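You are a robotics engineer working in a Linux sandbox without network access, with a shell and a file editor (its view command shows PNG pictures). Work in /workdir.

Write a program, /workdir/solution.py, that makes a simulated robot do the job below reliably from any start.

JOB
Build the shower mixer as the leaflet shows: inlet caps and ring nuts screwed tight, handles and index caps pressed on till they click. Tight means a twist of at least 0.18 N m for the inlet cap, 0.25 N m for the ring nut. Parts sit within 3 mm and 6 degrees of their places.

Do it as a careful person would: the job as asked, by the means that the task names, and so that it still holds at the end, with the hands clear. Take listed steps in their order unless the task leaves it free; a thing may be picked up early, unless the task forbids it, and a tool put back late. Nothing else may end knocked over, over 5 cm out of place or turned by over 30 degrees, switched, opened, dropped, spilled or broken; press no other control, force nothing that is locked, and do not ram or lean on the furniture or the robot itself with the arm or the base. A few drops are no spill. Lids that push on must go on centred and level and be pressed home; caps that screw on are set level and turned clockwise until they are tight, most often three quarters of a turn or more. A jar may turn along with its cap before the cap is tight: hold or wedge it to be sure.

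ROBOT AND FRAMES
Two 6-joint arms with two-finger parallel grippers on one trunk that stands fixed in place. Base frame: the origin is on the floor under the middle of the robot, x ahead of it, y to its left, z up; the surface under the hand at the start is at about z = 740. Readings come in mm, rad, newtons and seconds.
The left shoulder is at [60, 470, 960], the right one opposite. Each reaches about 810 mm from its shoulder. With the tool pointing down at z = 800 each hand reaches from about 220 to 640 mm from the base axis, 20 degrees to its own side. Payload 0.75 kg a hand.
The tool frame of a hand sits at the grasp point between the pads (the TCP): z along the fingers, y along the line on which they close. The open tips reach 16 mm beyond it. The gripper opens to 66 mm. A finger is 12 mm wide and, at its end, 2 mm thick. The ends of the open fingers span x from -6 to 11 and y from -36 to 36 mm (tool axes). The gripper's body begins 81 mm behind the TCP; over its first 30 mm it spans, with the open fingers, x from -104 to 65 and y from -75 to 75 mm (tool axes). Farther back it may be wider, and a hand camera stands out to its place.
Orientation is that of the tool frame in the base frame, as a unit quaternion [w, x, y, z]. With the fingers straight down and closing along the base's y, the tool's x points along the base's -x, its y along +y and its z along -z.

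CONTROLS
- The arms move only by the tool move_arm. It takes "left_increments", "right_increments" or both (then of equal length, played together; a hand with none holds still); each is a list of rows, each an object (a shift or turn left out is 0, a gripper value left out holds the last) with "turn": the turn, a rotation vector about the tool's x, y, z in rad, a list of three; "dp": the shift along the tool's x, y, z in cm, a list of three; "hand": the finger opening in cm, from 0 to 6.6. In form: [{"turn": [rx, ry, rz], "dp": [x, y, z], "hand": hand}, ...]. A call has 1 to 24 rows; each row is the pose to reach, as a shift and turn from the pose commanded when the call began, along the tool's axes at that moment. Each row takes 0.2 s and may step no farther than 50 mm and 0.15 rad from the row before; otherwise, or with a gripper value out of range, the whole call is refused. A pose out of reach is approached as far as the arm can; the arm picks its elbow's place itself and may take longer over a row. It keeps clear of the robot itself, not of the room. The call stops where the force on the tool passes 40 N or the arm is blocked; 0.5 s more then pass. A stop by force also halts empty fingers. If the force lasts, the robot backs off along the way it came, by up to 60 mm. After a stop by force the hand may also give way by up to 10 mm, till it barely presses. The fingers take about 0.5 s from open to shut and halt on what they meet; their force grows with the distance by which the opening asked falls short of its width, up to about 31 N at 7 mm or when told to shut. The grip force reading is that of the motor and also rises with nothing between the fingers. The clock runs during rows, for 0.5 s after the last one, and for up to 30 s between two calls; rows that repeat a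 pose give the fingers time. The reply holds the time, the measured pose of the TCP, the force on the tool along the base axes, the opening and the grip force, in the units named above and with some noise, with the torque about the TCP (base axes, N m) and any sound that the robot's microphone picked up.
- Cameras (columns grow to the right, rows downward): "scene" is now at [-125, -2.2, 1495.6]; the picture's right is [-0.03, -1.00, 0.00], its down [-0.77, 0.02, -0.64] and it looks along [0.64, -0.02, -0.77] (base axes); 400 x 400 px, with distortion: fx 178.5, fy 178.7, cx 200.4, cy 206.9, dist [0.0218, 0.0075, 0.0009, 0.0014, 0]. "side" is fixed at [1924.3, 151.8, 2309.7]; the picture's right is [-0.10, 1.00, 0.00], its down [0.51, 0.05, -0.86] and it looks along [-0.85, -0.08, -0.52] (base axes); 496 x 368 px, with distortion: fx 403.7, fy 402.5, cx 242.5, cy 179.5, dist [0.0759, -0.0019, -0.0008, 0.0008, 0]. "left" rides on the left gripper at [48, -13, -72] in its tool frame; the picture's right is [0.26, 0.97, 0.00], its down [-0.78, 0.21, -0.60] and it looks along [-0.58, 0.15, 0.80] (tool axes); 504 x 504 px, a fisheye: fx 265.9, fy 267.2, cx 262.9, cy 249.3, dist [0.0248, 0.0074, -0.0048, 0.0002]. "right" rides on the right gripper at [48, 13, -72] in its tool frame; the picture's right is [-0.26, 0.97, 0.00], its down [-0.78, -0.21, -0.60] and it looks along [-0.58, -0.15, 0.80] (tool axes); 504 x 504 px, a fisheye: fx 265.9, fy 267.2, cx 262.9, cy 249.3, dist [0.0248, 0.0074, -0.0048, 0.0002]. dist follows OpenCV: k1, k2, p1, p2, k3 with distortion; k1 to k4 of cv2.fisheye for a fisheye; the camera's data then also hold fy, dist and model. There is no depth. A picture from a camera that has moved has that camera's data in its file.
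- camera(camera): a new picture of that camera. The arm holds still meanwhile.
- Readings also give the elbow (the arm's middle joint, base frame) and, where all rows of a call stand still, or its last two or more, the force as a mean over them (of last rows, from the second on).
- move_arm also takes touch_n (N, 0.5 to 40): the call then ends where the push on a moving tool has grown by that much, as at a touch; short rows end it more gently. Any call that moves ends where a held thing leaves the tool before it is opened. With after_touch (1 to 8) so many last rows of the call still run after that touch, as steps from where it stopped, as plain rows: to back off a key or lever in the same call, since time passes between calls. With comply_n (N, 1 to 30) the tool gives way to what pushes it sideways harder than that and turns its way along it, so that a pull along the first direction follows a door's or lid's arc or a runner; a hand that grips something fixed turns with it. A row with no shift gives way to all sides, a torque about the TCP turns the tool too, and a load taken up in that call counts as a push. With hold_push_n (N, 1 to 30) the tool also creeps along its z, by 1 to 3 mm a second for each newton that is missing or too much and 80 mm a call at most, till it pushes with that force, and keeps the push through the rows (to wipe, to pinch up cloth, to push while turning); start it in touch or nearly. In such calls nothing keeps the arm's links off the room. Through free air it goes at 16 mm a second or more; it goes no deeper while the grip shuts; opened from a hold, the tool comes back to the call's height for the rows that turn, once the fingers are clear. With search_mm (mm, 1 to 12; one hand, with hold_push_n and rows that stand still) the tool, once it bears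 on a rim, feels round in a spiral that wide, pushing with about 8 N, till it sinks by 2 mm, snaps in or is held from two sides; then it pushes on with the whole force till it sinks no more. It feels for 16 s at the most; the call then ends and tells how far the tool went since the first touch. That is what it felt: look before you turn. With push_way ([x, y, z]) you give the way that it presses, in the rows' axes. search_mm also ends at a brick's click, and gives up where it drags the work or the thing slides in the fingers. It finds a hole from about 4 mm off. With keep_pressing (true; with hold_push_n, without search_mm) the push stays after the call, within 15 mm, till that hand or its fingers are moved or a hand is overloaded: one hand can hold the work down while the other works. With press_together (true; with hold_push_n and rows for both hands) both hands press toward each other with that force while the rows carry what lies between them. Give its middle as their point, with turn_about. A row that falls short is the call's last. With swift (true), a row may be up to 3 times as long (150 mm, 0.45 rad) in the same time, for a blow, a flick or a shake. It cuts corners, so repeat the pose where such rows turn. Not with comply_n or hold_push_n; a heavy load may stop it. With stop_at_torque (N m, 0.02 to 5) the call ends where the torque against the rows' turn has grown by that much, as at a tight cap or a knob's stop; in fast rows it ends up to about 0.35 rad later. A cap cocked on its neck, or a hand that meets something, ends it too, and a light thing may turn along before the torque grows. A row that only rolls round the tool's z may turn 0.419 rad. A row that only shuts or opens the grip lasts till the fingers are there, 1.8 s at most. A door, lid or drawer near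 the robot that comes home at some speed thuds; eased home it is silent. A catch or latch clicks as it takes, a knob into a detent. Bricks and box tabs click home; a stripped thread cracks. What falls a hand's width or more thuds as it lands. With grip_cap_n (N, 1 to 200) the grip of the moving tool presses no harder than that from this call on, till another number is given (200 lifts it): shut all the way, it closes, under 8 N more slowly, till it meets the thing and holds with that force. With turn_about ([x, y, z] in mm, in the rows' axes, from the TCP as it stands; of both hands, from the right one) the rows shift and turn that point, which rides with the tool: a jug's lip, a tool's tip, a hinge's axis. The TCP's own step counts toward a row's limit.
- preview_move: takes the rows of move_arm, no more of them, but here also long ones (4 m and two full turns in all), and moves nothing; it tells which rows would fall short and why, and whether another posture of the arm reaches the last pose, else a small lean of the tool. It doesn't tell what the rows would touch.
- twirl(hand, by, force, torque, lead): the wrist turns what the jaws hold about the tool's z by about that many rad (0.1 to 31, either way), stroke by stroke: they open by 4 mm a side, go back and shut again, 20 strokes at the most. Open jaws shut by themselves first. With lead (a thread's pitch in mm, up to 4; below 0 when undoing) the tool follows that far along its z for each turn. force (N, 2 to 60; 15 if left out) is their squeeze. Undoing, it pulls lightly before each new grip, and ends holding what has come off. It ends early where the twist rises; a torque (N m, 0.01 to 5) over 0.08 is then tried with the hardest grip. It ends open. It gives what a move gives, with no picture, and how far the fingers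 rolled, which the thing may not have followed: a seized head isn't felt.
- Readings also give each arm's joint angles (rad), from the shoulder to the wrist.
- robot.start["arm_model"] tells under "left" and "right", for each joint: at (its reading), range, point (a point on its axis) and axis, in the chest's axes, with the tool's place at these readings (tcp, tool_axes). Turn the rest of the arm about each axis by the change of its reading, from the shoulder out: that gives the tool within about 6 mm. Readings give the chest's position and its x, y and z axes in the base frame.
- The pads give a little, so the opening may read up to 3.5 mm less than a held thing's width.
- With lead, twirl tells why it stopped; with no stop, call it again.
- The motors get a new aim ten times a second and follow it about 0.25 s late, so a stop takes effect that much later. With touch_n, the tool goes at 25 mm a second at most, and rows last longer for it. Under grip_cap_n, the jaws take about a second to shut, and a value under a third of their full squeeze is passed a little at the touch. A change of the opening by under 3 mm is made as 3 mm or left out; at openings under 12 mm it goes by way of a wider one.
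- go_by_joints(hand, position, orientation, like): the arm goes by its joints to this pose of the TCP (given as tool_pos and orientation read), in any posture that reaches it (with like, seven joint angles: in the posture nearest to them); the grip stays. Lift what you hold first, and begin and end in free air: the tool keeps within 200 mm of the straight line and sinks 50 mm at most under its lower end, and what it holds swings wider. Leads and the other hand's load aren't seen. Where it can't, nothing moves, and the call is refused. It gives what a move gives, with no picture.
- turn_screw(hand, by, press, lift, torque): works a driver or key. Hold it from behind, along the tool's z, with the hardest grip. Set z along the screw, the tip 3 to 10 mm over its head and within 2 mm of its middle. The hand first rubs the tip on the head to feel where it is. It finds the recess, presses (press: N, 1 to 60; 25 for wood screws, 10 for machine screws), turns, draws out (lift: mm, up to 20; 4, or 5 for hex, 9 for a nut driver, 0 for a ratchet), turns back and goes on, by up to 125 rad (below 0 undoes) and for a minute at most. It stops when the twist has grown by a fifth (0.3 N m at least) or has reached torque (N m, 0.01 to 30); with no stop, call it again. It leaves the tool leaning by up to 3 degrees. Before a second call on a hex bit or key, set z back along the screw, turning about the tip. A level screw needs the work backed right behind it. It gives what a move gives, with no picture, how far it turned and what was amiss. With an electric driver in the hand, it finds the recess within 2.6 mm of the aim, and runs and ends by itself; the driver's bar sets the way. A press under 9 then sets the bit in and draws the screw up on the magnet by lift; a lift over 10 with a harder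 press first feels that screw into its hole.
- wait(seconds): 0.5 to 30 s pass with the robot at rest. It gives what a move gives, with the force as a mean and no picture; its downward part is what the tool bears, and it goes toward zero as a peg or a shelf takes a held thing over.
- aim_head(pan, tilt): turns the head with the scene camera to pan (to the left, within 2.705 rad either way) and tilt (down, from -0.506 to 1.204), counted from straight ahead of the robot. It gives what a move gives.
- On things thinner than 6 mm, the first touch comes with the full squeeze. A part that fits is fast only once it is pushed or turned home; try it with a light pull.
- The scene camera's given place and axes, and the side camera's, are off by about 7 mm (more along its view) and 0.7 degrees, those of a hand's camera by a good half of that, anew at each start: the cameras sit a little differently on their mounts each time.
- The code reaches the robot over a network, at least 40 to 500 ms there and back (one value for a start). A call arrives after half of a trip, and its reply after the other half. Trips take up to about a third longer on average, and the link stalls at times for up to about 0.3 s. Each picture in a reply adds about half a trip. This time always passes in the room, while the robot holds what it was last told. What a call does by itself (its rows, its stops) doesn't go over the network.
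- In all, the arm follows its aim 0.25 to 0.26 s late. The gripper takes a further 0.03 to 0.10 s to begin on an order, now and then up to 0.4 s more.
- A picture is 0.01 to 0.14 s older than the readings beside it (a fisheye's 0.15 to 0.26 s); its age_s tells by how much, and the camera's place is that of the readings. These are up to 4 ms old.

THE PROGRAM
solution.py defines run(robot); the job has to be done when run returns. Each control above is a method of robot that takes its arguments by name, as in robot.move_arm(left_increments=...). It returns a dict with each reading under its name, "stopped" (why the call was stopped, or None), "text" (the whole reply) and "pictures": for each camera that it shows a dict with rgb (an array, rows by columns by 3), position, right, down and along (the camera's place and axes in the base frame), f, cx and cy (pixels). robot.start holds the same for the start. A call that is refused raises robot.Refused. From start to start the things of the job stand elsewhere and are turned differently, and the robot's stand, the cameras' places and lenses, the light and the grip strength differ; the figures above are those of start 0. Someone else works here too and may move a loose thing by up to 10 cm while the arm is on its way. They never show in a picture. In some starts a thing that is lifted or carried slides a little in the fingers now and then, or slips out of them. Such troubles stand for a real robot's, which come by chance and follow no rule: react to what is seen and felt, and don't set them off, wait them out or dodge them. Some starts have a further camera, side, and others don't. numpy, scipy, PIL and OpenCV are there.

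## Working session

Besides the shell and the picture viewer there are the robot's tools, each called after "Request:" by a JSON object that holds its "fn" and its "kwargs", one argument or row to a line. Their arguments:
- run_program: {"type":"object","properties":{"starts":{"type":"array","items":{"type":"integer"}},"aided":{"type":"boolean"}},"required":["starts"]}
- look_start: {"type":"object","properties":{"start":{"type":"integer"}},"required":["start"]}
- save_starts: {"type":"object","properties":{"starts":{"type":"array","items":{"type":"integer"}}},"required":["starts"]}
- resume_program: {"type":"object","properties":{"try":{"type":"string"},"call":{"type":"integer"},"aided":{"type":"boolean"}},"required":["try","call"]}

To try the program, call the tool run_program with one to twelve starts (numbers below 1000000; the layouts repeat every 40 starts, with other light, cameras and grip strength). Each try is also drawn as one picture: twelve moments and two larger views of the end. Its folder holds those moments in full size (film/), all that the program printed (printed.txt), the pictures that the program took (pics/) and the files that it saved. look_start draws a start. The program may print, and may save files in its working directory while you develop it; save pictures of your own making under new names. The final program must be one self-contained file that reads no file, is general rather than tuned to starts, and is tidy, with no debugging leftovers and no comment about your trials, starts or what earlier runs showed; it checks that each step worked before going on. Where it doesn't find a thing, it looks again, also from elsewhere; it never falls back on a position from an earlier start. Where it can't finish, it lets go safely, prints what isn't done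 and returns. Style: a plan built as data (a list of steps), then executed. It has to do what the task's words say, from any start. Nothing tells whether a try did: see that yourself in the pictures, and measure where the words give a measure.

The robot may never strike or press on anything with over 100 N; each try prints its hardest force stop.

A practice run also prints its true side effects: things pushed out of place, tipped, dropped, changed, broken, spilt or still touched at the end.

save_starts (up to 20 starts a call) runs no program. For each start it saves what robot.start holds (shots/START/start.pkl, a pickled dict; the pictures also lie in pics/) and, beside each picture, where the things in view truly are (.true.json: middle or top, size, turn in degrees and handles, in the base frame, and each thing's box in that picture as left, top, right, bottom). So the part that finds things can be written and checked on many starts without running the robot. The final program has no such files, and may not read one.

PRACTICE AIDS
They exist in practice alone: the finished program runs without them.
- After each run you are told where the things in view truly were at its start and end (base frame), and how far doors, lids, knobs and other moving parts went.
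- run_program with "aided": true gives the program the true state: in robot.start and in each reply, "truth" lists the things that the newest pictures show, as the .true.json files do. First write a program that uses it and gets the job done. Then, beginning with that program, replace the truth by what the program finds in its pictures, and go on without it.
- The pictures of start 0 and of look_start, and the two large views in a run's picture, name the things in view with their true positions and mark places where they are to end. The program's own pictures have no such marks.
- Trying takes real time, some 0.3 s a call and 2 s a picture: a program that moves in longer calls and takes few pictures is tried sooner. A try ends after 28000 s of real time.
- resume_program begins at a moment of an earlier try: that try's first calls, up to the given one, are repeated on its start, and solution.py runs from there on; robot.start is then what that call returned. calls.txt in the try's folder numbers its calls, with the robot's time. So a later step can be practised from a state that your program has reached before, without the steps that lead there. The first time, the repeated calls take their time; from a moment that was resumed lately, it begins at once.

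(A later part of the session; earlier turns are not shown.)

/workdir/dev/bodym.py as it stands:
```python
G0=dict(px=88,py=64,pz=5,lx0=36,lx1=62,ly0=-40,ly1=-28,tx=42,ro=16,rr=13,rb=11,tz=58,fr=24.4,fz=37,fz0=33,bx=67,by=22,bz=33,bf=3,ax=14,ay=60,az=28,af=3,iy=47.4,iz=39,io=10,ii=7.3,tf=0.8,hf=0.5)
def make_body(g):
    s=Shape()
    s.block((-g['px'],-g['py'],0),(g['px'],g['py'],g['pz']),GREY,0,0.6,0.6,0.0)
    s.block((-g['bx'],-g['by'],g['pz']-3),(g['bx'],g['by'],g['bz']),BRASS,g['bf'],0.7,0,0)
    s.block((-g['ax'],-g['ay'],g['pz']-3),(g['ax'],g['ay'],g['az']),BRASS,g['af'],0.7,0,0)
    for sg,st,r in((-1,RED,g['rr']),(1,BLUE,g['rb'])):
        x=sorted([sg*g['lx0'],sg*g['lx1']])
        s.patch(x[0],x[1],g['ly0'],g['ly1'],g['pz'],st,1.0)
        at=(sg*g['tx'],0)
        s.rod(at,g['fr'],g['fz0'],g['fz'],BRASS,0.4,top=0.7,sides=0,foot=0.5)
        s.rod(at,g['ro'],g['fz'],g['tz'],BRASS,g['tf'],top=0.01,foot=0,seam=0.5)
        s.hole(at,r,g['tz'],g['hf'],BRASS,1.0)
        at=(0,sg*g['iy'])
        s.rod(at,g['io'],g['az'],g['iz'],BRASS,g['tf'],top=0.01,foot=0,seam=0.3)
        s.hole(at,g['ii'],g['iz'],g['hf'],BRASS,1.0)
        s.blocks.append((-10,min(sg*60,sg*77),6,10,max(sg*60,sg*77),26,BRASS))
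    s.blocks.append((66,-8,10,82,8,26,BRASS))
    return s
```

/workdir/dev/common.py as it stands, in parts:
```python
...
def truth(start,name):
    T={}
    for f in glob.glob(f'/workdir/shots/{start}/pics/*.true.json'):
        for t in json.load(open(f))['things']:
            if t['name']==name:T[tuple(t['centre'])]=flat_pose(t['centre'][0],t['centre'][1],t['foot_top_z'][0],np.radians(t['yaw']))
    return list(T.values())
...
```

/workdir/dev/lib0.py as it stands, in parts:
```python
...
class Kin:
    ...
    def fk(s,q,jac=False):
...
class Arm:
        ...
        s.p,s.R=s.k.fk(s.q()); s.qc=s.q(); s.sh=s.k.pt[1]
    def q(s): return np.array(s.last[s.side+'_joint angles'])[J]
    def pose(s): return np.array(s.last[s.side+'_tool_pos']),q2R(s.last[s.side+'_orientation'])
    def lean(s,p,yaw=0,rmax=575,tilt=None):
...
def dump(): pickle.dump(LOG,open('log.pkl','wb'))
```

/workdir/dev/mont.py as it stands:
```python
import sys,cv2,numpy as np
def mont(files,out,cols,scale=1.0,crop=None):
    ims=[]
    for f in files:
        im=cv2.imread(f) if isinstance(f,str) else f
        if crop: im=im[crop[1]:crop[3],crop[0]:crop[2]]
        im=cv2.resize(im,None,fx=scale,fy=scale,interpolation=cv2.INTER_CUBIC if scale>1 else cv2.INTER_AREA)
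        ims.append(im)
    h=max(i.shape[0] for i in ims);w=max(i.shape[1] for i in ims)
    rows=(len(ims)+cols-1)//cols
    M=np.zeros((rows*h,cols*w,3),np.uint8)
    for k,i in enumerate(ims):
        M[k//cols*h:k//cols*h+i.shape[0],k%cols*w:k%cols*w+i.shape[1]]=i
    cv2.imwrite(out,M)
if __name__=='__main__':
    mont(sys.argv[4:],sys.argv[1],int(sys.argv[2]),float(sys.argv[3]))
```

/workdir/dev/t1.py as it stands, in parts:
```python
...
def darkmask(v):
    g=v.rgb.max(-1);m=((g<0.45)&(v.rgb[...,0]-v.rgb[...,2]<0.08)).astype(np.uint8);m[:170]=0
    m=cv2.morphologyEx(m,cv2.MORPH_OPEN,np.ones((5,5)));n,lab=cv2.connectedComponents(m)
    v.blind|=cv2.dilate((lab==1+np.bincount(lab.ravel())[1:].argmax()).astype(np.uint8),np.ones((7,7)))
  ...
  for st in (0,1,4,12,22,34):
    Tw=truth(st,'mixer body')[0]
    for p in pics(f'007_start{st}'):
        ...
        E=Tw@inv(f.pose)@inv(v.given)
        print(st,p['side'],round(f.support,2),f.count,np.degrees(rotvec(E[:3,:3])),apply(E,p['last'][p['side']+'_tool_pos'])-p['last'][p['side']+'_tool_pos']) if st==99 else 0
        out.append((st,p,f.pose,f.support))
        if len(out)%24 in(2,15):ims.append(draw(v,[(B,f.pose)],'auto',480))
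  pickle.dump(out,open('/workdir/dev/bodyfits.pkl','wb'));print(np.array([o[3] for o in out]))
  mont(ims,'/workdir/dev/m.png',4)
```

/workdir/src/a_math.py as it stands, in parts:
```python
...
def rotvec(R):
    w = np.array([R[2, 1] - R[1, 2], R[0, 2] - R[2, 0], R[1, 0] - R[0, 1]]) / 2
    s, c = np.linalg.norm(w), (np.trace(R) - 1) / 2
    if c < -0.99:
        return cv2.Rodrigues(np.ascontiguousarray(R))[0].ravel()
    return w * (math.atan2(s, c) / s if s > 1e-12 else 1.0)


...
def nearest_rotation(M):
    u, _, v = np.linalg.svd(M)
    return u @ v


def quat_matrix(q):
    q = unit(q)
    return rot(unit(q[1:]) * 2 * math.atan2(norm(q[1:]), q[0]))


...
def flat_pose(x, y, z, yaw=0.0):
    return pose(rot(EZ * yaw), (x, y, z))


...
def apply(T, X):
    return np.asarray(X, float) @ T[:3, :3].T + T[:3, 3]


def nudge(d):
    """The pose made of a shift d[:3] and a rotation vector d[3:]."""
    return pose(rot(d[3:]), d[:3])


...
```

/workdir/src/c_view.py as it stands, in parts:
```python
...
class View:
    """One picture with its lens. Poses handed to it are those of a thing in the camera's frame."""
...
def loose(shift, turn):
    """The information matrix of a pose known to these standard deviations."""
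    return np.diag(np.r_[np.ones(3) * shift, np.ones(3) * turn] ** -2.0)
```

View /workdir/dev/m.png

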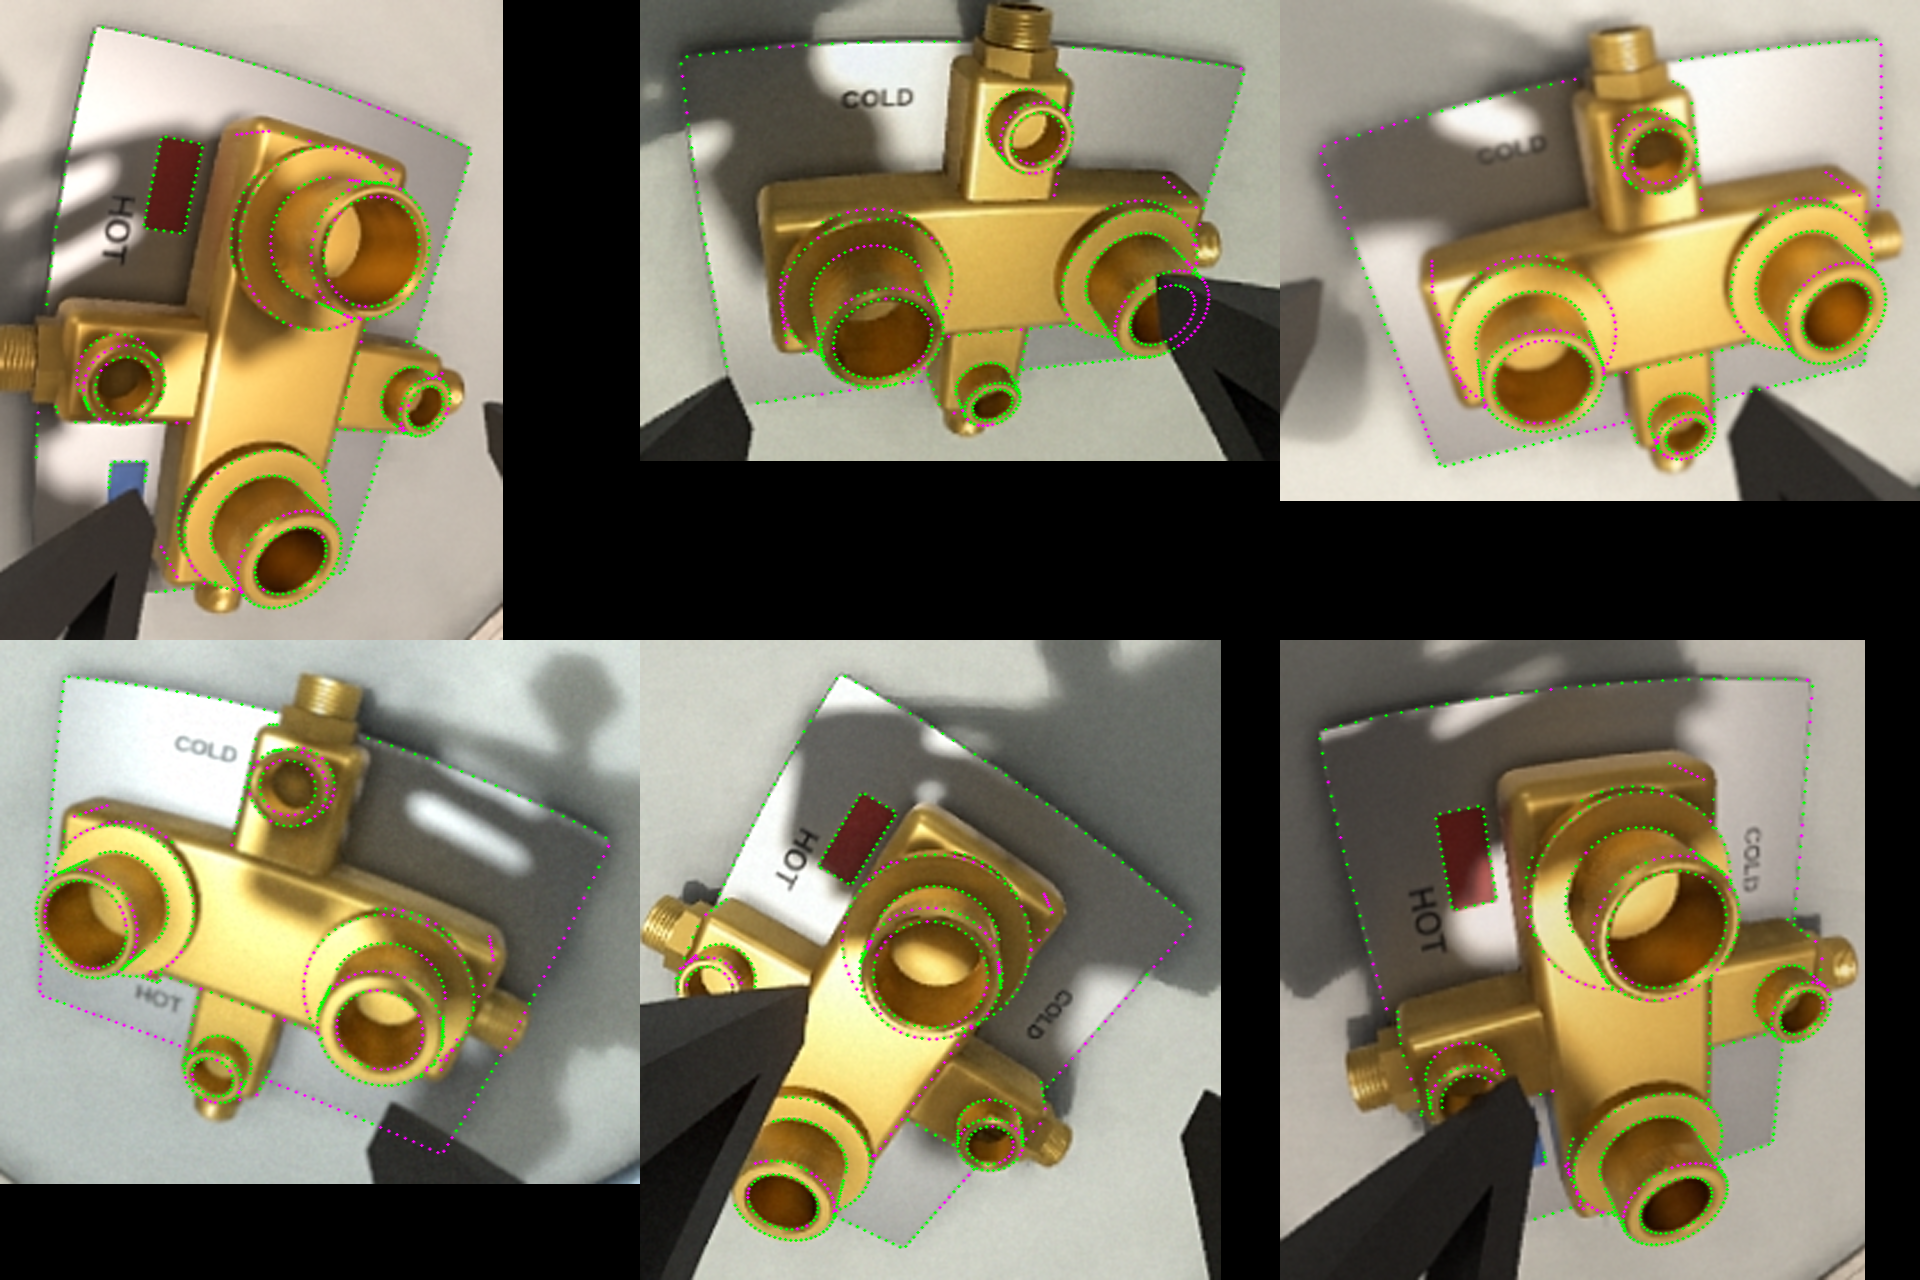

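```bash
cd /workdir/dev && sed -i "1s/.*/G0={'px': 87.5, 'py': 63.6, 'pz': 6.2, 'lx0': 35.4, 'lx1': 61.25, 'ly0': -40, 'ly1': -28.1, 'tx': 42, 'ro': 16.3, 'rr': 12.9, 'rb': 10.95, 'tz': 58, 'fr': 24.35, 'fz': 37.15, 'fz0': 31, 'bx': 66, 'by': 21.9, 'bz': 34.05, 'bf': 3, 'ax': 14.1, 'ay': 60.7, 'az': 29.8, 'af': 3, 'iy': 47, 'iz': 40.15, 'io': 10.1, 'ii': 7.0, 'tf': 0.8, 'hf': 0.5}/" bodym.py && cat > t3.py <<'E'
from t1 import *
O=pickle.load(open('bodyfits.pkl','rb'))
out=[]
for st,p,T,s in O:
    v=View(p);darkmask(v);f=v.fit(B,T,loose(15,0.07),(3,2,1.2,0.8,0.8));out.append((st,p,f.pose,f.support))
pickle.dump(out,open('bodyfits.pkl','wb'));print(np.array([o[3] for o in out]).min())
E
python3 t3.py; cat > t4.py <<'E'
from common import *
from scipy.optimize import least_squares
import lib0
O=pickle.load(open('bodyfits.pkl','rb'))
J=lib0.J
for st in (0,1,4,12,22,34):
  start=pickle.load(open(f'/workdir/shots/{st}/start.pkl','rb'));Tw=truth(st,'mixer body')[0]
  L=pickle.load(open(f'/workdir/runs/007_start{st}/log.pkl','rb'))
  for side in('left','right'):
    K=lib0.Kin(start,side)
    D=[o for o in O if o[0]==st and o[1]['side']==side and o[3]>0.5]
    rows=[]
    for _,p,T,s in D:
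        l=p['last'];q=np.array(l[side+'_joint angles'])[J]
        Tt=pose(quat_matrix(l[side+'_orientation']),l[side+'_tool_pos']);Tg=View(p).given
        qc=[e['qc'] for k,e in L if k=='go' and e['side']==side and e['reply']['clock']==l['clock']][0]
        pp,RR,Jm=K.fk(q,True)
        rows.append((q,Tt,inv(Tt)@Tg,Tw@inv(T),Jm,q-qc))
    X=pose(nearest_rotation(np.mean([r[2][:3,:3] for r in rows],0)),np.mean([r[2][:3,3] for r in rows],0))
    def res(x,mode):
        r=[]
        for q,Tt,_,Tc,Jm,dq in rows:
            g=-Jm[2]/500
            e=x[:6]+(x[15:18].repeat(2)*0 if mode<1 else np.r_[0,x[15]*g[1],x[16]*g[2],0,x[17]*g[4],0])
            if mode>1:e=e+x[18:24]*np.sign(dq-[0,0.008,0,0,0,0])
            p0,R0=K.fk(q);p1,R1=K.fk(q+e)
            P=pose(R1@R0.T@Tt[:3,:3],Tt[:3,3]+p1-p0)@X@nudge(x[6:12])
            W=Tw@flat_pose(x[12],x[13],0,x[14])@inv(Tw)@Tc
            tgt=apply(Tw,[0,0,45]);d=apply(P@inv(W),tgt)-tgt
            r+=[*d/0.4,*rotvec(P[:3,:3]@W[:3,:3].T)/0.004]
        return np.r_[r,x[:6]/0.05,x[6:9]/3,x[9:12]/0.006,x[12:14]/0.4,x[14]/0.006,x[15:18]/0.03,x[18:24]/0.01]
    for mode in(0,1,2):
        s=least_squares(res,np.zeros(24),args=(mode,),x_scale=np.r_[[.01]*6,[1]*3,[.01]*3,1,1,.01,[.01]*9]);r=s.fun[:6*len(rows)].reshape(-1,6)*np.r_[[.4]*3,[.004*57.3]*3]
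        if mode>0 or st==0:print(st,side[0],mode,'rms',r.std(0),'off',np.degrees(s.x[:6]).round(1),'cam',s.x[6:9].round(1),np.degrees(s.x[9:12]).round(1),'g',np.degrees(s.x[15:18]).round(1),np.degrees(s.x[18:24]) if mode>1 else '')
E
python3 t4.py
```

```text
0.4625483136246272
0 l 0 rms [0.16 0.15 0.26 0.15 0.23 0.08] off [ 0.1 -0.3  0.1 -0.2 -0.3  1.6] cam [ 2.7  0.8 -3.9] [0.2 0.1 0. ] g [0. 0. 0.] 
0 l 1 rms [0.16 0.15 0.24 0.15 0.23 0.08] off [ 0.1 -0.1 -0.2 -0.2 -0.3  1.6] cam [ 2.7  0.9 -3.9] [0.2 0.1 0. ] g [-0.2  0.6 -0.5] 
0 l 2 rms [0.13 0.18 0.19 0.15 0.23 0.08] off [ 0.1 -0.2  0.  -0.2 -0.3  1.6] cam [ 2.6  0.8 -3.8] [0.2 0.1 0. ] g [-0.1  0.3 -0.5] [-0.    0.02  0.02 -0.01  0.02  0.02]
0 r 0 rms [0.2  0.19 0.22 0.08 0.1  0.1 ] off [-1.  -0.3 -0.   2.8  0.7  1.1] cam [ 1.3  1.8 -9.8] [0.2 0.1 0.1] g [0. 0. 0.] 
0 r 1 rms [0.18 0.17 0.21 0.08 0.1  0.1 ] off [-0.9 -0.2 -0.2  2.7  0.5  1.2] cam [ 1.3  1.2 -8.9] [0.2 0.1 0.1] g [-0.3  0.4  0.9] 
0 r 2 rms [0.18 0.15 0.22 0.08 0.1  0.1 ] off [-0.9 -0.4  0.   2.7  0.5  1.2] cam [ 1.3  1.  -8.7] [0.2 0.1 0.1] g [-0.2  0.3  0.6] [-0.01  0.    0.01  0.    0.05  0.01]
1 l 1 rms [0.34 0.43 0.29 0.18 0.27 0.14] off [ 0.7 -2.6  1.9 -0.2 -2.6  6.5] cam [-1.1 -0.  -5.8] [ 0.3 -0.3 -0.3] g [ 1.2 -0.8  0. ] 
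1 l 2 rms [0.4  0.36 0.3  0.18 0.25 0.13] off [ 0.7 -2.6  1.9 -0.2 -2.6  6.5] cam [-1.2 -0.2 -5.5] [ 0.3 -0.3 -0.3] g [ 1.1 -0.7  0.1] [-0.01 -0.01 -0.    0.03 -0.01  0.04]
1 r 1 rms [0.19 0.36 0.19 0.14 0.13 0.12] off [ 2.4  1.4 -1.1 -6.8  0.1 -3.1] cam [-3.3  2.9  0.1] [ 0.3 -0.1 -0.1] g [-0.4 -0.4  1.5] 
1 r 2 rms [0.19 0.33 0.17 0.14 0.13 0.12] off [ 2.4  1.3 -1.1 -6.8  0.2 -3.1] cam [-3.3  3.1 -0.3] [ 0.3 -0.1 -0.1] g [-0.2 -0.6  1.5] [ 0.01  0.    0.   -0.   -0.09 -0.01]
4 l 1 rms [0.18 0.18 0.13 0.21 0.13 0.11] off [-0.4 -0.5  0.1  1.2  0.3  0.8] cam [-2.4 -1.   0.1] [-0.3 -0.  -0. ] g [ 0.3 -0.2 -0.2] 
4 l 2 rms [0.15 0.15 0.13 0.21 0.12 0.1 ] off [-0.4 -0.5  0.2  1.2  0.2  0.8] cam [-2.4 -0.9  0.1] [-0.3 -0.  -0. ] g [ 0.3 -0.3 -0.1] [ 0.   -0.   -0.01 -0.04 -0.01  0.05]
4 r 1 rms [0.15 0.12 0.13 0.09 0.17 0.05] off [ 0.9 -0.1  0.2 -1.8 -0.8 -2.8] cam [-0.5  3.6  0.4] [-0.6  0.1  0. ] g [-0.1  0.2 -0.2] 
4 r 2 rms [0.12 0.13 0.12 0.09 0.16 0.06] off [ 0.9 -0.1  0.2 -1.8 -0.8 -2.8] cam [-0.5  3.7  0.4] [-0.6  0.1  0. ] g [-0.1  0.2 -0.1] [ 0.   -0.    0.    0.01 -0.02 -0.01]
12 l 1 rms [0.42 0.62 0.26 0.16 0.16 0.12] off [-0.3 -2.7  3.1  2.7 -3.   2.6] cam [-1.4  1.2  4.5] [0.2 0.2 0.1] g [ 1.2 -1.5 -0.7] 
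12 l 2 rms [0.41 0.54 0.24 0.17 0.16 0.13] off [-0.2 -2.2  2.8  2.6 -3.1  2.7] cam [-1.4  0.7  5.3] [0.2 0.2 0.1] g [ 0.6 -0.8 -0.8] [-0.02 -0.02 -0.03  0.1   0.08 -0.06]
12 r 1 rms [0.34 0.31 0.21 0.19 0.17 0.11] off [-0.7 -0.9  1.7  2.7 -1.5 -6.4] cam [-3.3  2.5  5.3] [ 0.2 -0.1 -0.2] g [ 0.2 -0.6 -1. ] 
12 r 2 rms [0.3  0.3  0.22 0.17 0.17 0.11] off [-0.7 -0.7  1.6  2.6 -1.5 -6.4] cam [-3.3  2.5  5.2] [ 0.2 -0.1 -0.1] g [-0.  -0.4 -0.7] [-0.   -0.01 -0.01  0.   -0.07 -0.02]
22 l 1 rms [0.23 0.17 0.16 0.17 0.13 0.08] off [ 0.9  0.4 -0.4 -2.1 -0.4  1.3] cam [-4.3  2.8  3.2] [-0.1 -0.2 -0.1] g [-0.4  0.8  0.1] 
22 l 2 rms [0.16 0.14 0.15 0.17 0.13 0.08] off [ 0.9  0.2 -0.2 -2.2 -0.5  1.2] cam [-4.3  2.8  3.4] [-0.1 -0.2 -0.1] g [-0.3  0.6  0.2] [-0.01  0.01 -0.    0.06  0.01  0.03]
22 r 1 rms [0.18 0.19 0.21 0.13 0.09 0.11] off [ 1.  -0.8  0.8 -1.8 -1.2  0.3] cam [-2.9 -3.7 -0.9] [0.2 0.  0.1] g [ 0.7 -0.9 -0.2] 
22 r 2 rms [0.2  0.13 0.2  0.12 0.09 0.1 ] off [ 1.  -0.7  0.6 -1.8 -1.2  0.4] cam [-2.8 -4.  -0.6] [0.2 0.1 0.1] g [ 0.5 -0.6 -0.2] [ 0.   -0.    0.    0.01 -0.04 -0.04]
34 l 1 rms [0.63 0.52 0.36 0.15 0.23 0.15] off [-1.3 -3.5  3.   4.4 -2.2  1.7] cam [ 0.8 -4.2 -1.4] [-0.1 -0.2 -0.2] g [ 1.5 -1.9  0.2] 
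34 l 2 rms [0.59 0.43 0.34 0.16 0.23 0.15] off [-1.3 -3.5  3.2  4.4 -2.4  1.7] cam [ 0.6 -4.3 -1.2] [-0.1 -0.2 -0.2] g [ 1.4 -1.8  0.3] [ 0.01 -0.01  0.04 -0.05  0.18  0.07]
34 r 1 rms [0.18 0.23 0.31 0.11 0.09 0.08] off [-1.1 -0.3  0.5  2.8  0.3 -1.5] cam [-2.  -6.2 -2.7] [-0.3  0.   0. ] g [-0.1 -0.3  0.1] 
34 r 2 rms [0.18 0.21 0.25 0.11 0.09 0.06] off [-1.  -0.2  0.6  2.8  0.3 -1.4] cam [-2.  -6.6 -2.2] [-0.3  0.   0. ] g [-0.3 -0.3  0.1] [-0.01 -0.01  0.01  0.01  0.01  0.04]
```

```bash
cd /workdir && ls -la . src dev runs && cat src/a_math.py src/b_shape.py
```

```text
.:
total 40
drwxr-xr-x  8 agent agent 4096 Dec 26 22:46 .
drwxr-xr-x 22 root  root  4096 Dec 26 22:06 ..
drwxr-xr-x  2 agent agent 4096 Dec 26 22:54 dev
drwxr-xr-x  2 agent agent 4096 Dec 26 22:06 pics
drwxr-xr-x 12 agent agent 4096 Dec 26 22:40 runs
drwxr-xr-x 42 agent agent 4096 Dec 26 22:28 shots
-rw-r--r--  1 agent agent 5555 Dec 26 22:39 solution.py
drwxr-xr-x  2 agent agent 4096 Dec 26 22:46 src
drwxr-xr-x  3 agent agent 4096 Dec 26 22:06 start0

dev:
total 111900
drwxr-xr-x 2 agent agent      4096 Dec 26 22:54 .
drwxr-xr-x 8 agent agent      4096 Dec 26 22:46 ..
-rw-r--r-- 1 agent agent      1646 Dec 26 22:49 ba.py
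-rw-r--r-- 1 agent agent      2668 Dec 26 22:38 ba0.py
-rw-r--r-- 1 agent agent 110798998 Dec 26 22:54 bodyfits.pkl
-rw-r--r-- 1 agent agent      1326 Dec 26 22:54 bodym.py
-rw-r--r-- 1 agent agent      2037 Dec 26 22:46 common.py
-rw-r--r-- 1 agent agent       557 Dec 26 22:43 fr.py
-rw-r--r-- 1 agent agent      1954 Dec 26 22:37 geo.py
-rw-r--r-- 1 agent agent      3921 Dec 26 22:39 lib0.py
-rw-r--r-- 1 agent agent   2565674 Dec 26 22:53 m.png
-rw-r--r-- 1 agent agent   1151996 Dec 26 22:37 m2.png
-rw-r--r-- 1 agent agent       711 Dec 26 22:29 mont.py
-rw-r--r-- 1 agent agent       715 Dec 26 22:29 summ.py
-rw-r--r-- 1 agent agent      2039 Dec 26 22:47 t1.py
-rw-r--r-- 1 agent agent       400 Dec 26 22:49 t2.py
-rw-r--r-- 1 agent agent       278 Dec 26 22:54 t3.py
-rw-r--r-- 1 agent agent      2016 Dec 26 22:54 t4.py

runs:
total 48
drwxr-xr-x 12 agent agent 4096 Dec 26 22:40 .
drwxr-xr-x  8 agent agent 4096 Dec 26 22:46 ..
drwxr-xr-x  3 agent agent 4096 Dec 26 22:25 002_start1
drwxr-xr-x  4 agent agent 4096 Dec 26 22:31 004_start0
drwxr-xr-x  4 agent agent 4096 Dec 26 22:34 005_start0
drwxr-xr-x  4 agent agent 4096 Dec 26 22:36 006_start0
drwxr-xr-x  4 agent agent 4096 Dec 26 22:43 007_start0
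drwxr-xr-x  4 agent agent 4096 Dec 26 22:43 007_start1
drwxr-xr-x  4 agent agent 4096 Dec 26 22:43 007_start12
drwxr-xr-x  4 agent agent 4096 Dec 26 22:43 007_start22
drwxr-xr-x  4 agent agent 4096 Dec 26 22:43 007_start34
drwxr-xr-x  4 agent agent 4096 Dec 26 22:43 007_start4

src:
total 28
drwxr-xr-x 2 agent agent 4096 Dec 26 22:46 .
drwxr-xr-x 8 agent agent 4096 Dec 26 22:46 ..
-rw-r--r-- 1 agent agent 2227 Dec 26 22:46 a_math.py
-rw-r--r-- 1 agent agent 7202 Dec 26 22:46 b_shape.py
-rw-r--r-- 1 agent agent 7064 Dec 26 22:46 c_view.py
import math
from collections import namedtuple

import cv2
import numpy as np

# ---------------------------------------------------------------- geometry

EX, EY, EZ = np.eye(3)


def rot(v):
    return cv2.Rodrigues(np.asarray(v, float))[0]


def rotvec(R):
    w = np.array([R[2, 1] - R[1, 2], R[0, 2] - R[2, 0], R[1, 0] - R[0, 1]]) / 2
    s, c = np.linalg.norm(w), (np.trace(R) - 1) / 2
    if c < -0.99:
        return cv2.Rodrigues(np.ascontiguousarray(R))[0].ravel()
    return w * (math.atan2(s, c) / s if s > 1e-12 else 1.0)


def norm(v):
    return np.linalg.norm(v, axis=-1)


def unit(v):
    v = np.asarray(v, float)
    return v / (norm(v)[..., None] + 1e-12)


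def dot(a, b):
    return (a * b).sum(-1)


def wrap(a):
    return (a + math.pi) % (2 * math.pi) - math.pi


def nearest_rotation(M):
    u, _, v = np.linalg.svd(M)
    return u @ v


def quat_matrix(q):
    q = unit(q)
    return rot(unit(q[1:]) * 2 * math.atan2(norm(q[1:]), q[0]))


def turn_between(a, b):
    """The smallest rotation that takes direction a to direction b."""
    c = np.cross(a, b)
    return rot(unit(c) * math.atan2(norm(c), a @ b))


def pose(R=None, p=(0, 0, 0)):
    T = np.eye(4)
    if R is not None:
        T[:3, :3] = R
    T[:3, 3] = p
    return T


def flat_pose(x, y, z, yaw=0.0):
    return pose(rot(EZ * yaw), (x, y, z))


def yaw_of(T):
    return math.atan2(T[1, 0], T[0, 0])


def inv(T):
    return pose(T[:3, :3].T, -T[:3, :3].T @ T[:3, 3])


def apply(T, X):
    return np.asarray(X, float) @ T[:3, :3].T + T[:3, 3]


def nudge(d):
    """The pose made of a shift d[:3] and a rotation vector d[3:]."""
    return pose(rot(d[3:]), d[:3])


def twist(T):
    return np.r_[T[:3, 3], rotvec(T[:3, :3])]


def moved(T, shift):
    return pose(T[:3, :3], T[:3, 3] + shift)


def sample(image, uv):
    """Bilinear samples of an image at an array of pixel places."""
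    flat = np.asarray(uv, np.float32).reshape(-1, 2)
    n = len(flat)
    flat = np.vstack([flat, np.zeros((-n % 512 + 512, 2), np.float32)]).reshape(-1, 512, 2)
    out = cv2.remap(image, flat, None, cv2.INTER_LINEAR, borderMode=cv2.BORDER_REPLICATE)
    return out.reshape(-1, *image.shape[2:])[:n].reshape(uv.shape[:-1] + image.shape[2:])


# ---------------------------------------------------------------- shapes

GREY, BRASS, RED, BLUE, CHROME, DARK, BORE = range(7)
TINT = np.array([[0, 0, 0], [.65, .1, -.75], [.82, -.41, -.41], [-.7, -.05, .75], [0, 0, 0], [0, 0, 0],
                 [.65, .1, -.75]])


class Shape:
    """A rigid thing as solids that hide what is behind them and as samples along its edges.

    An edge sample is a point on the core of a rounded edge, with its tangent, the normals of the
    two faces that meet there, the radius of the rounding, its stuff, and how well it shows as an
    outline and as a crease."""

    def __init__(self):
        self.edges = np.zeros((0, 18))
        self.rods, self.blocks = [], []

    def add(self, core, tangent, n1, n2, radius, stuff, outline, crease, kind=0):
        rows = np.zeros((len(core), 18))
        rows[:, 0:3], rows[:, 3:6], rows[:, 6:9], rows[:, 9:12] = core, tangent, n1, n2
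        rows[:, 12:17] = radius, stuff, outline, crease, kind
        rows[:, 17] = self.edges[:, 17].max(initial=-1) + 1
        self.edges = np.vstack([self.edges, rows])

    def line(self, a, b, n1, n2, radius, stuff, outline, crease, kind=0, step=2.5):
        a, b = np.array(a, float), np.array(b, float)
        n = max(2, int(norm(b - a) / step))
        core = a + np.outer((np.arange(n) + .5) / n, b - a)
        self.add(core, unit(b - a), n1, n2, radius, stuff, outline, crease, kind)

    def ring(self, at, r, z, face, side, radius, stuff, outline, crease, kind=0):
        """A circular edge between a face looking up (+1) or down and a wall looking out (+1) or in."""
        n = int(np.clip(r * 3.5, 24, 64))
        a = np.arange(n) * 2 * math.pi / n
        out = np.c_[np.cos(a), np.sin(a), np.zeros(n)]
        core = np.array([at[0], at[1], z - face * radius]) + out * (r - side * radius)
        self.add(core, np.cross(EZ, out), EZ * face, out * side, radius, stuff, outline, crease, kind)

    def rod(self, at, r, z0, z1, stuff, fillet=0.0, top=0.5, sides=1.0, foot=1.0, seam=0.0, bore=0.0):
        self.rods.append((at[0], at[1], r, z0, z1, stuff, bore))
        self.ring(at, r, z1, 1, 1, fillet, stuff, 1.0 if top else 0.0, top)
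        if foot:
            self.ring(at, r, z0, -1, 1, min(fillet, 0.5), stuff, foot, 0)
        if seam:
            self.ring(at, r, z0, 1, 1, 0, stuff, 0, seam)
        if sides and z1 - z0 > 3:
            for way in (1, -1):
                self.line((*at, z0 + 1), (*at, z1 - 1), EX, EX, r, stuff, sides, 0, way, 1.5)

    def hole(self, at, r, z, fillet, stuff, weight):
        self.ring(at, r, z, 1, -1, fillet, stuff, weight, weight, 2)

    def block(self, lo, hi, stuff, fillet=0.0, outline=1.0, crease=0.0, foot=1.0):
        lo, hi = np.array(lo, float), np.array(hi, float)
        self.blocks.append((*lo, *hi, stuff))
        ends = {-1: lo + fillet, 1: hi - fillet}
        for k in range(3):
            i, j = (k + 1) % 3, (k + 2) % 3
            for si in (-1, 1):
                for sj in (-1, 1):
                    a, b = ends[-1].copy(), ends[1].copy()
                    a[i], a[j] = b[i], b[j] = ends[si][i], ends[sj][j]
                    low = (i == 2 and si < 0) or (j == 2 and sj < 0)
                    if b[k] - a[k] > 6:
                        self.line(a, b, np.eye(3)[i] * si, np.eye(3)[j] * sj, fillet, stuff,
                                  outline * (foot if low else 1), 0 if low else crease, step=3.5)

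    def patch(self, x0, x1, y0, y1, z, stuff, weight):
        corners = [(x0, y0, z), (x1, y0, z), (x1, y1, z), (x0, y1, z)]
        for k in range(4):
            a, b = np.array(corners[k]), np.array(corners[(k + 1) % 4])
            self.line(a, b, EZ, np.cross(unit(b - a), EZ), 0, stuff, weight, weight, 3, 2.0)

    def joined(self, other, at):
        """This shape with another one standing at a place in its frame."""
        s = Shape()
        rows = other.edges.copy()
        rows[:, :3] += at
        rows[:, 17] += self.edges[:, 17].max(initial=-1) + 1
        s.edges = np.vstack([self.edges, rows])
        s.rods = self.rods + [(x + at[0], y + at[1], r, z0 + at[2], z1 + at[2], *more)
                              for x, y, r, z0, z1, *more in other.rods]
        s.blocks = self.blocks + [(*(np.array(b[:3]) + at), *(np.array(b[3:6]) + at), b[6]) for b in other.blocks]
        return s

    def cast(self, eye, rays):
        """How far each ray from the eye goes till it meets a solid, and that solid's stuff."""
        depths, stuffs = [np.full((len(rays), 1), 1e6)], [-1]
        d = np.where(np.abs(rays) < 1e-9, 1e-9, rays)
        if self.rods:
            x, y, r, z0, z1, stuff, _ = np.array(self.rods).T
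            ox, oy = eye[0] - x, eye[1] - y
            a = (d[:, 0] ** 2 + d[:, 1] ** 2)[:, None]
            b = d[:, :1] * ox + d[:, 1:2] * oy
            disc = b * b - a * (ox * ox + oy * oy - r * r)
            root = np.sqrt(np.maximum(disc, 0))
            t0, t1 = (z0 - eye[2]) / d[:, 2:], (z1 - eye[2]) / d[:, 2:]
            near = np.maximum((-b - root) / a, np.minimum(t0, t1))
            far = np.minimum((-b + root) / a, np.maximum(t0, t1))
            depths.append(np.where((disc > 0) & (near < far) & (near > 0), near, 2e6))
            stuffs += list(stuff)
        if self.blocks:
            B = np.array(self.blocks)
            t0, t1 = (B[:, :3] - eye) / d[:, None], (B[:, 3:6] - eye) / d[:, None]
            near, far = np.minimum(t0, t1).max(2), np.maximum(t0, t1).min(2)
            depths.append(np.where((near < far) & (near > 0), near, 2e6))
            stuffs += list(B[:, 6])
        depths = np.hstack(depths)
        return depths.min(1), np.array(stuffs, int)[depths.argmin(1)]

    def contour(self, eye):
        """The edges that show from the eye: points, outward normals, weights, stuff inside and
        outside, and the number of the edge that each belongs to."""
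        E = self.edges
        core, tangent, n1, n2 = E[:, 0:3], E[:, 3:6], E[:, 6:9], E[:, 9:12]
        radius, stuff, outline, crease, kind = E[:, 12:17].T
        v = unit(eye - core)
        across = unit(np.cross(tangent, v))
        f1, f2 = dot(n1, v), dot(n2, v)
        wall = np.abs(kind) == 1
        rim = ((f1 > 0) != (f2 > 0)) & (kind != 3) | wall
        both = (f1 > 0) & ((f2 > 0) | (kind == 3)) & ~wall
        out = across * np.where(wall, kind, np.sign(dot(across, np.where(rim[:, None], n1 + n2, n2))))[:, None]
        lean = (radius / norm(eye - core))[:, None]
        X = core + radius[:, None] * np.where(rim[:, None], out * np.sqrt(1 - lean ** 2) + v * lean, unit(n1 + n2))
        weight = np.where(rim, outline, np.where(both, crease, 0))
        keep = weight > 0
        X, out, weight, stuff, kind, rim = X[keep], out[keep], weight[keep], stuff[keep], kind[keep], rim[keep]
        reach = norm(X - eye)
        probe = X + out * np.where(rim & (kind < 2), 1.5, 0)[:, None]
        depth, behind = self.cast(eye, unit(probe - eye))
        seen = depth > reach - 1.2
        behind = np.where(kind == 2, BORE, np.where(kind == 3, GREY, np.where(rim, behind, stuff)))
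        return X[seen], out[seen], weight[seen], stuff[seen].astype(int), behind[seen].astype(int), E[keep, 17][seen]
```

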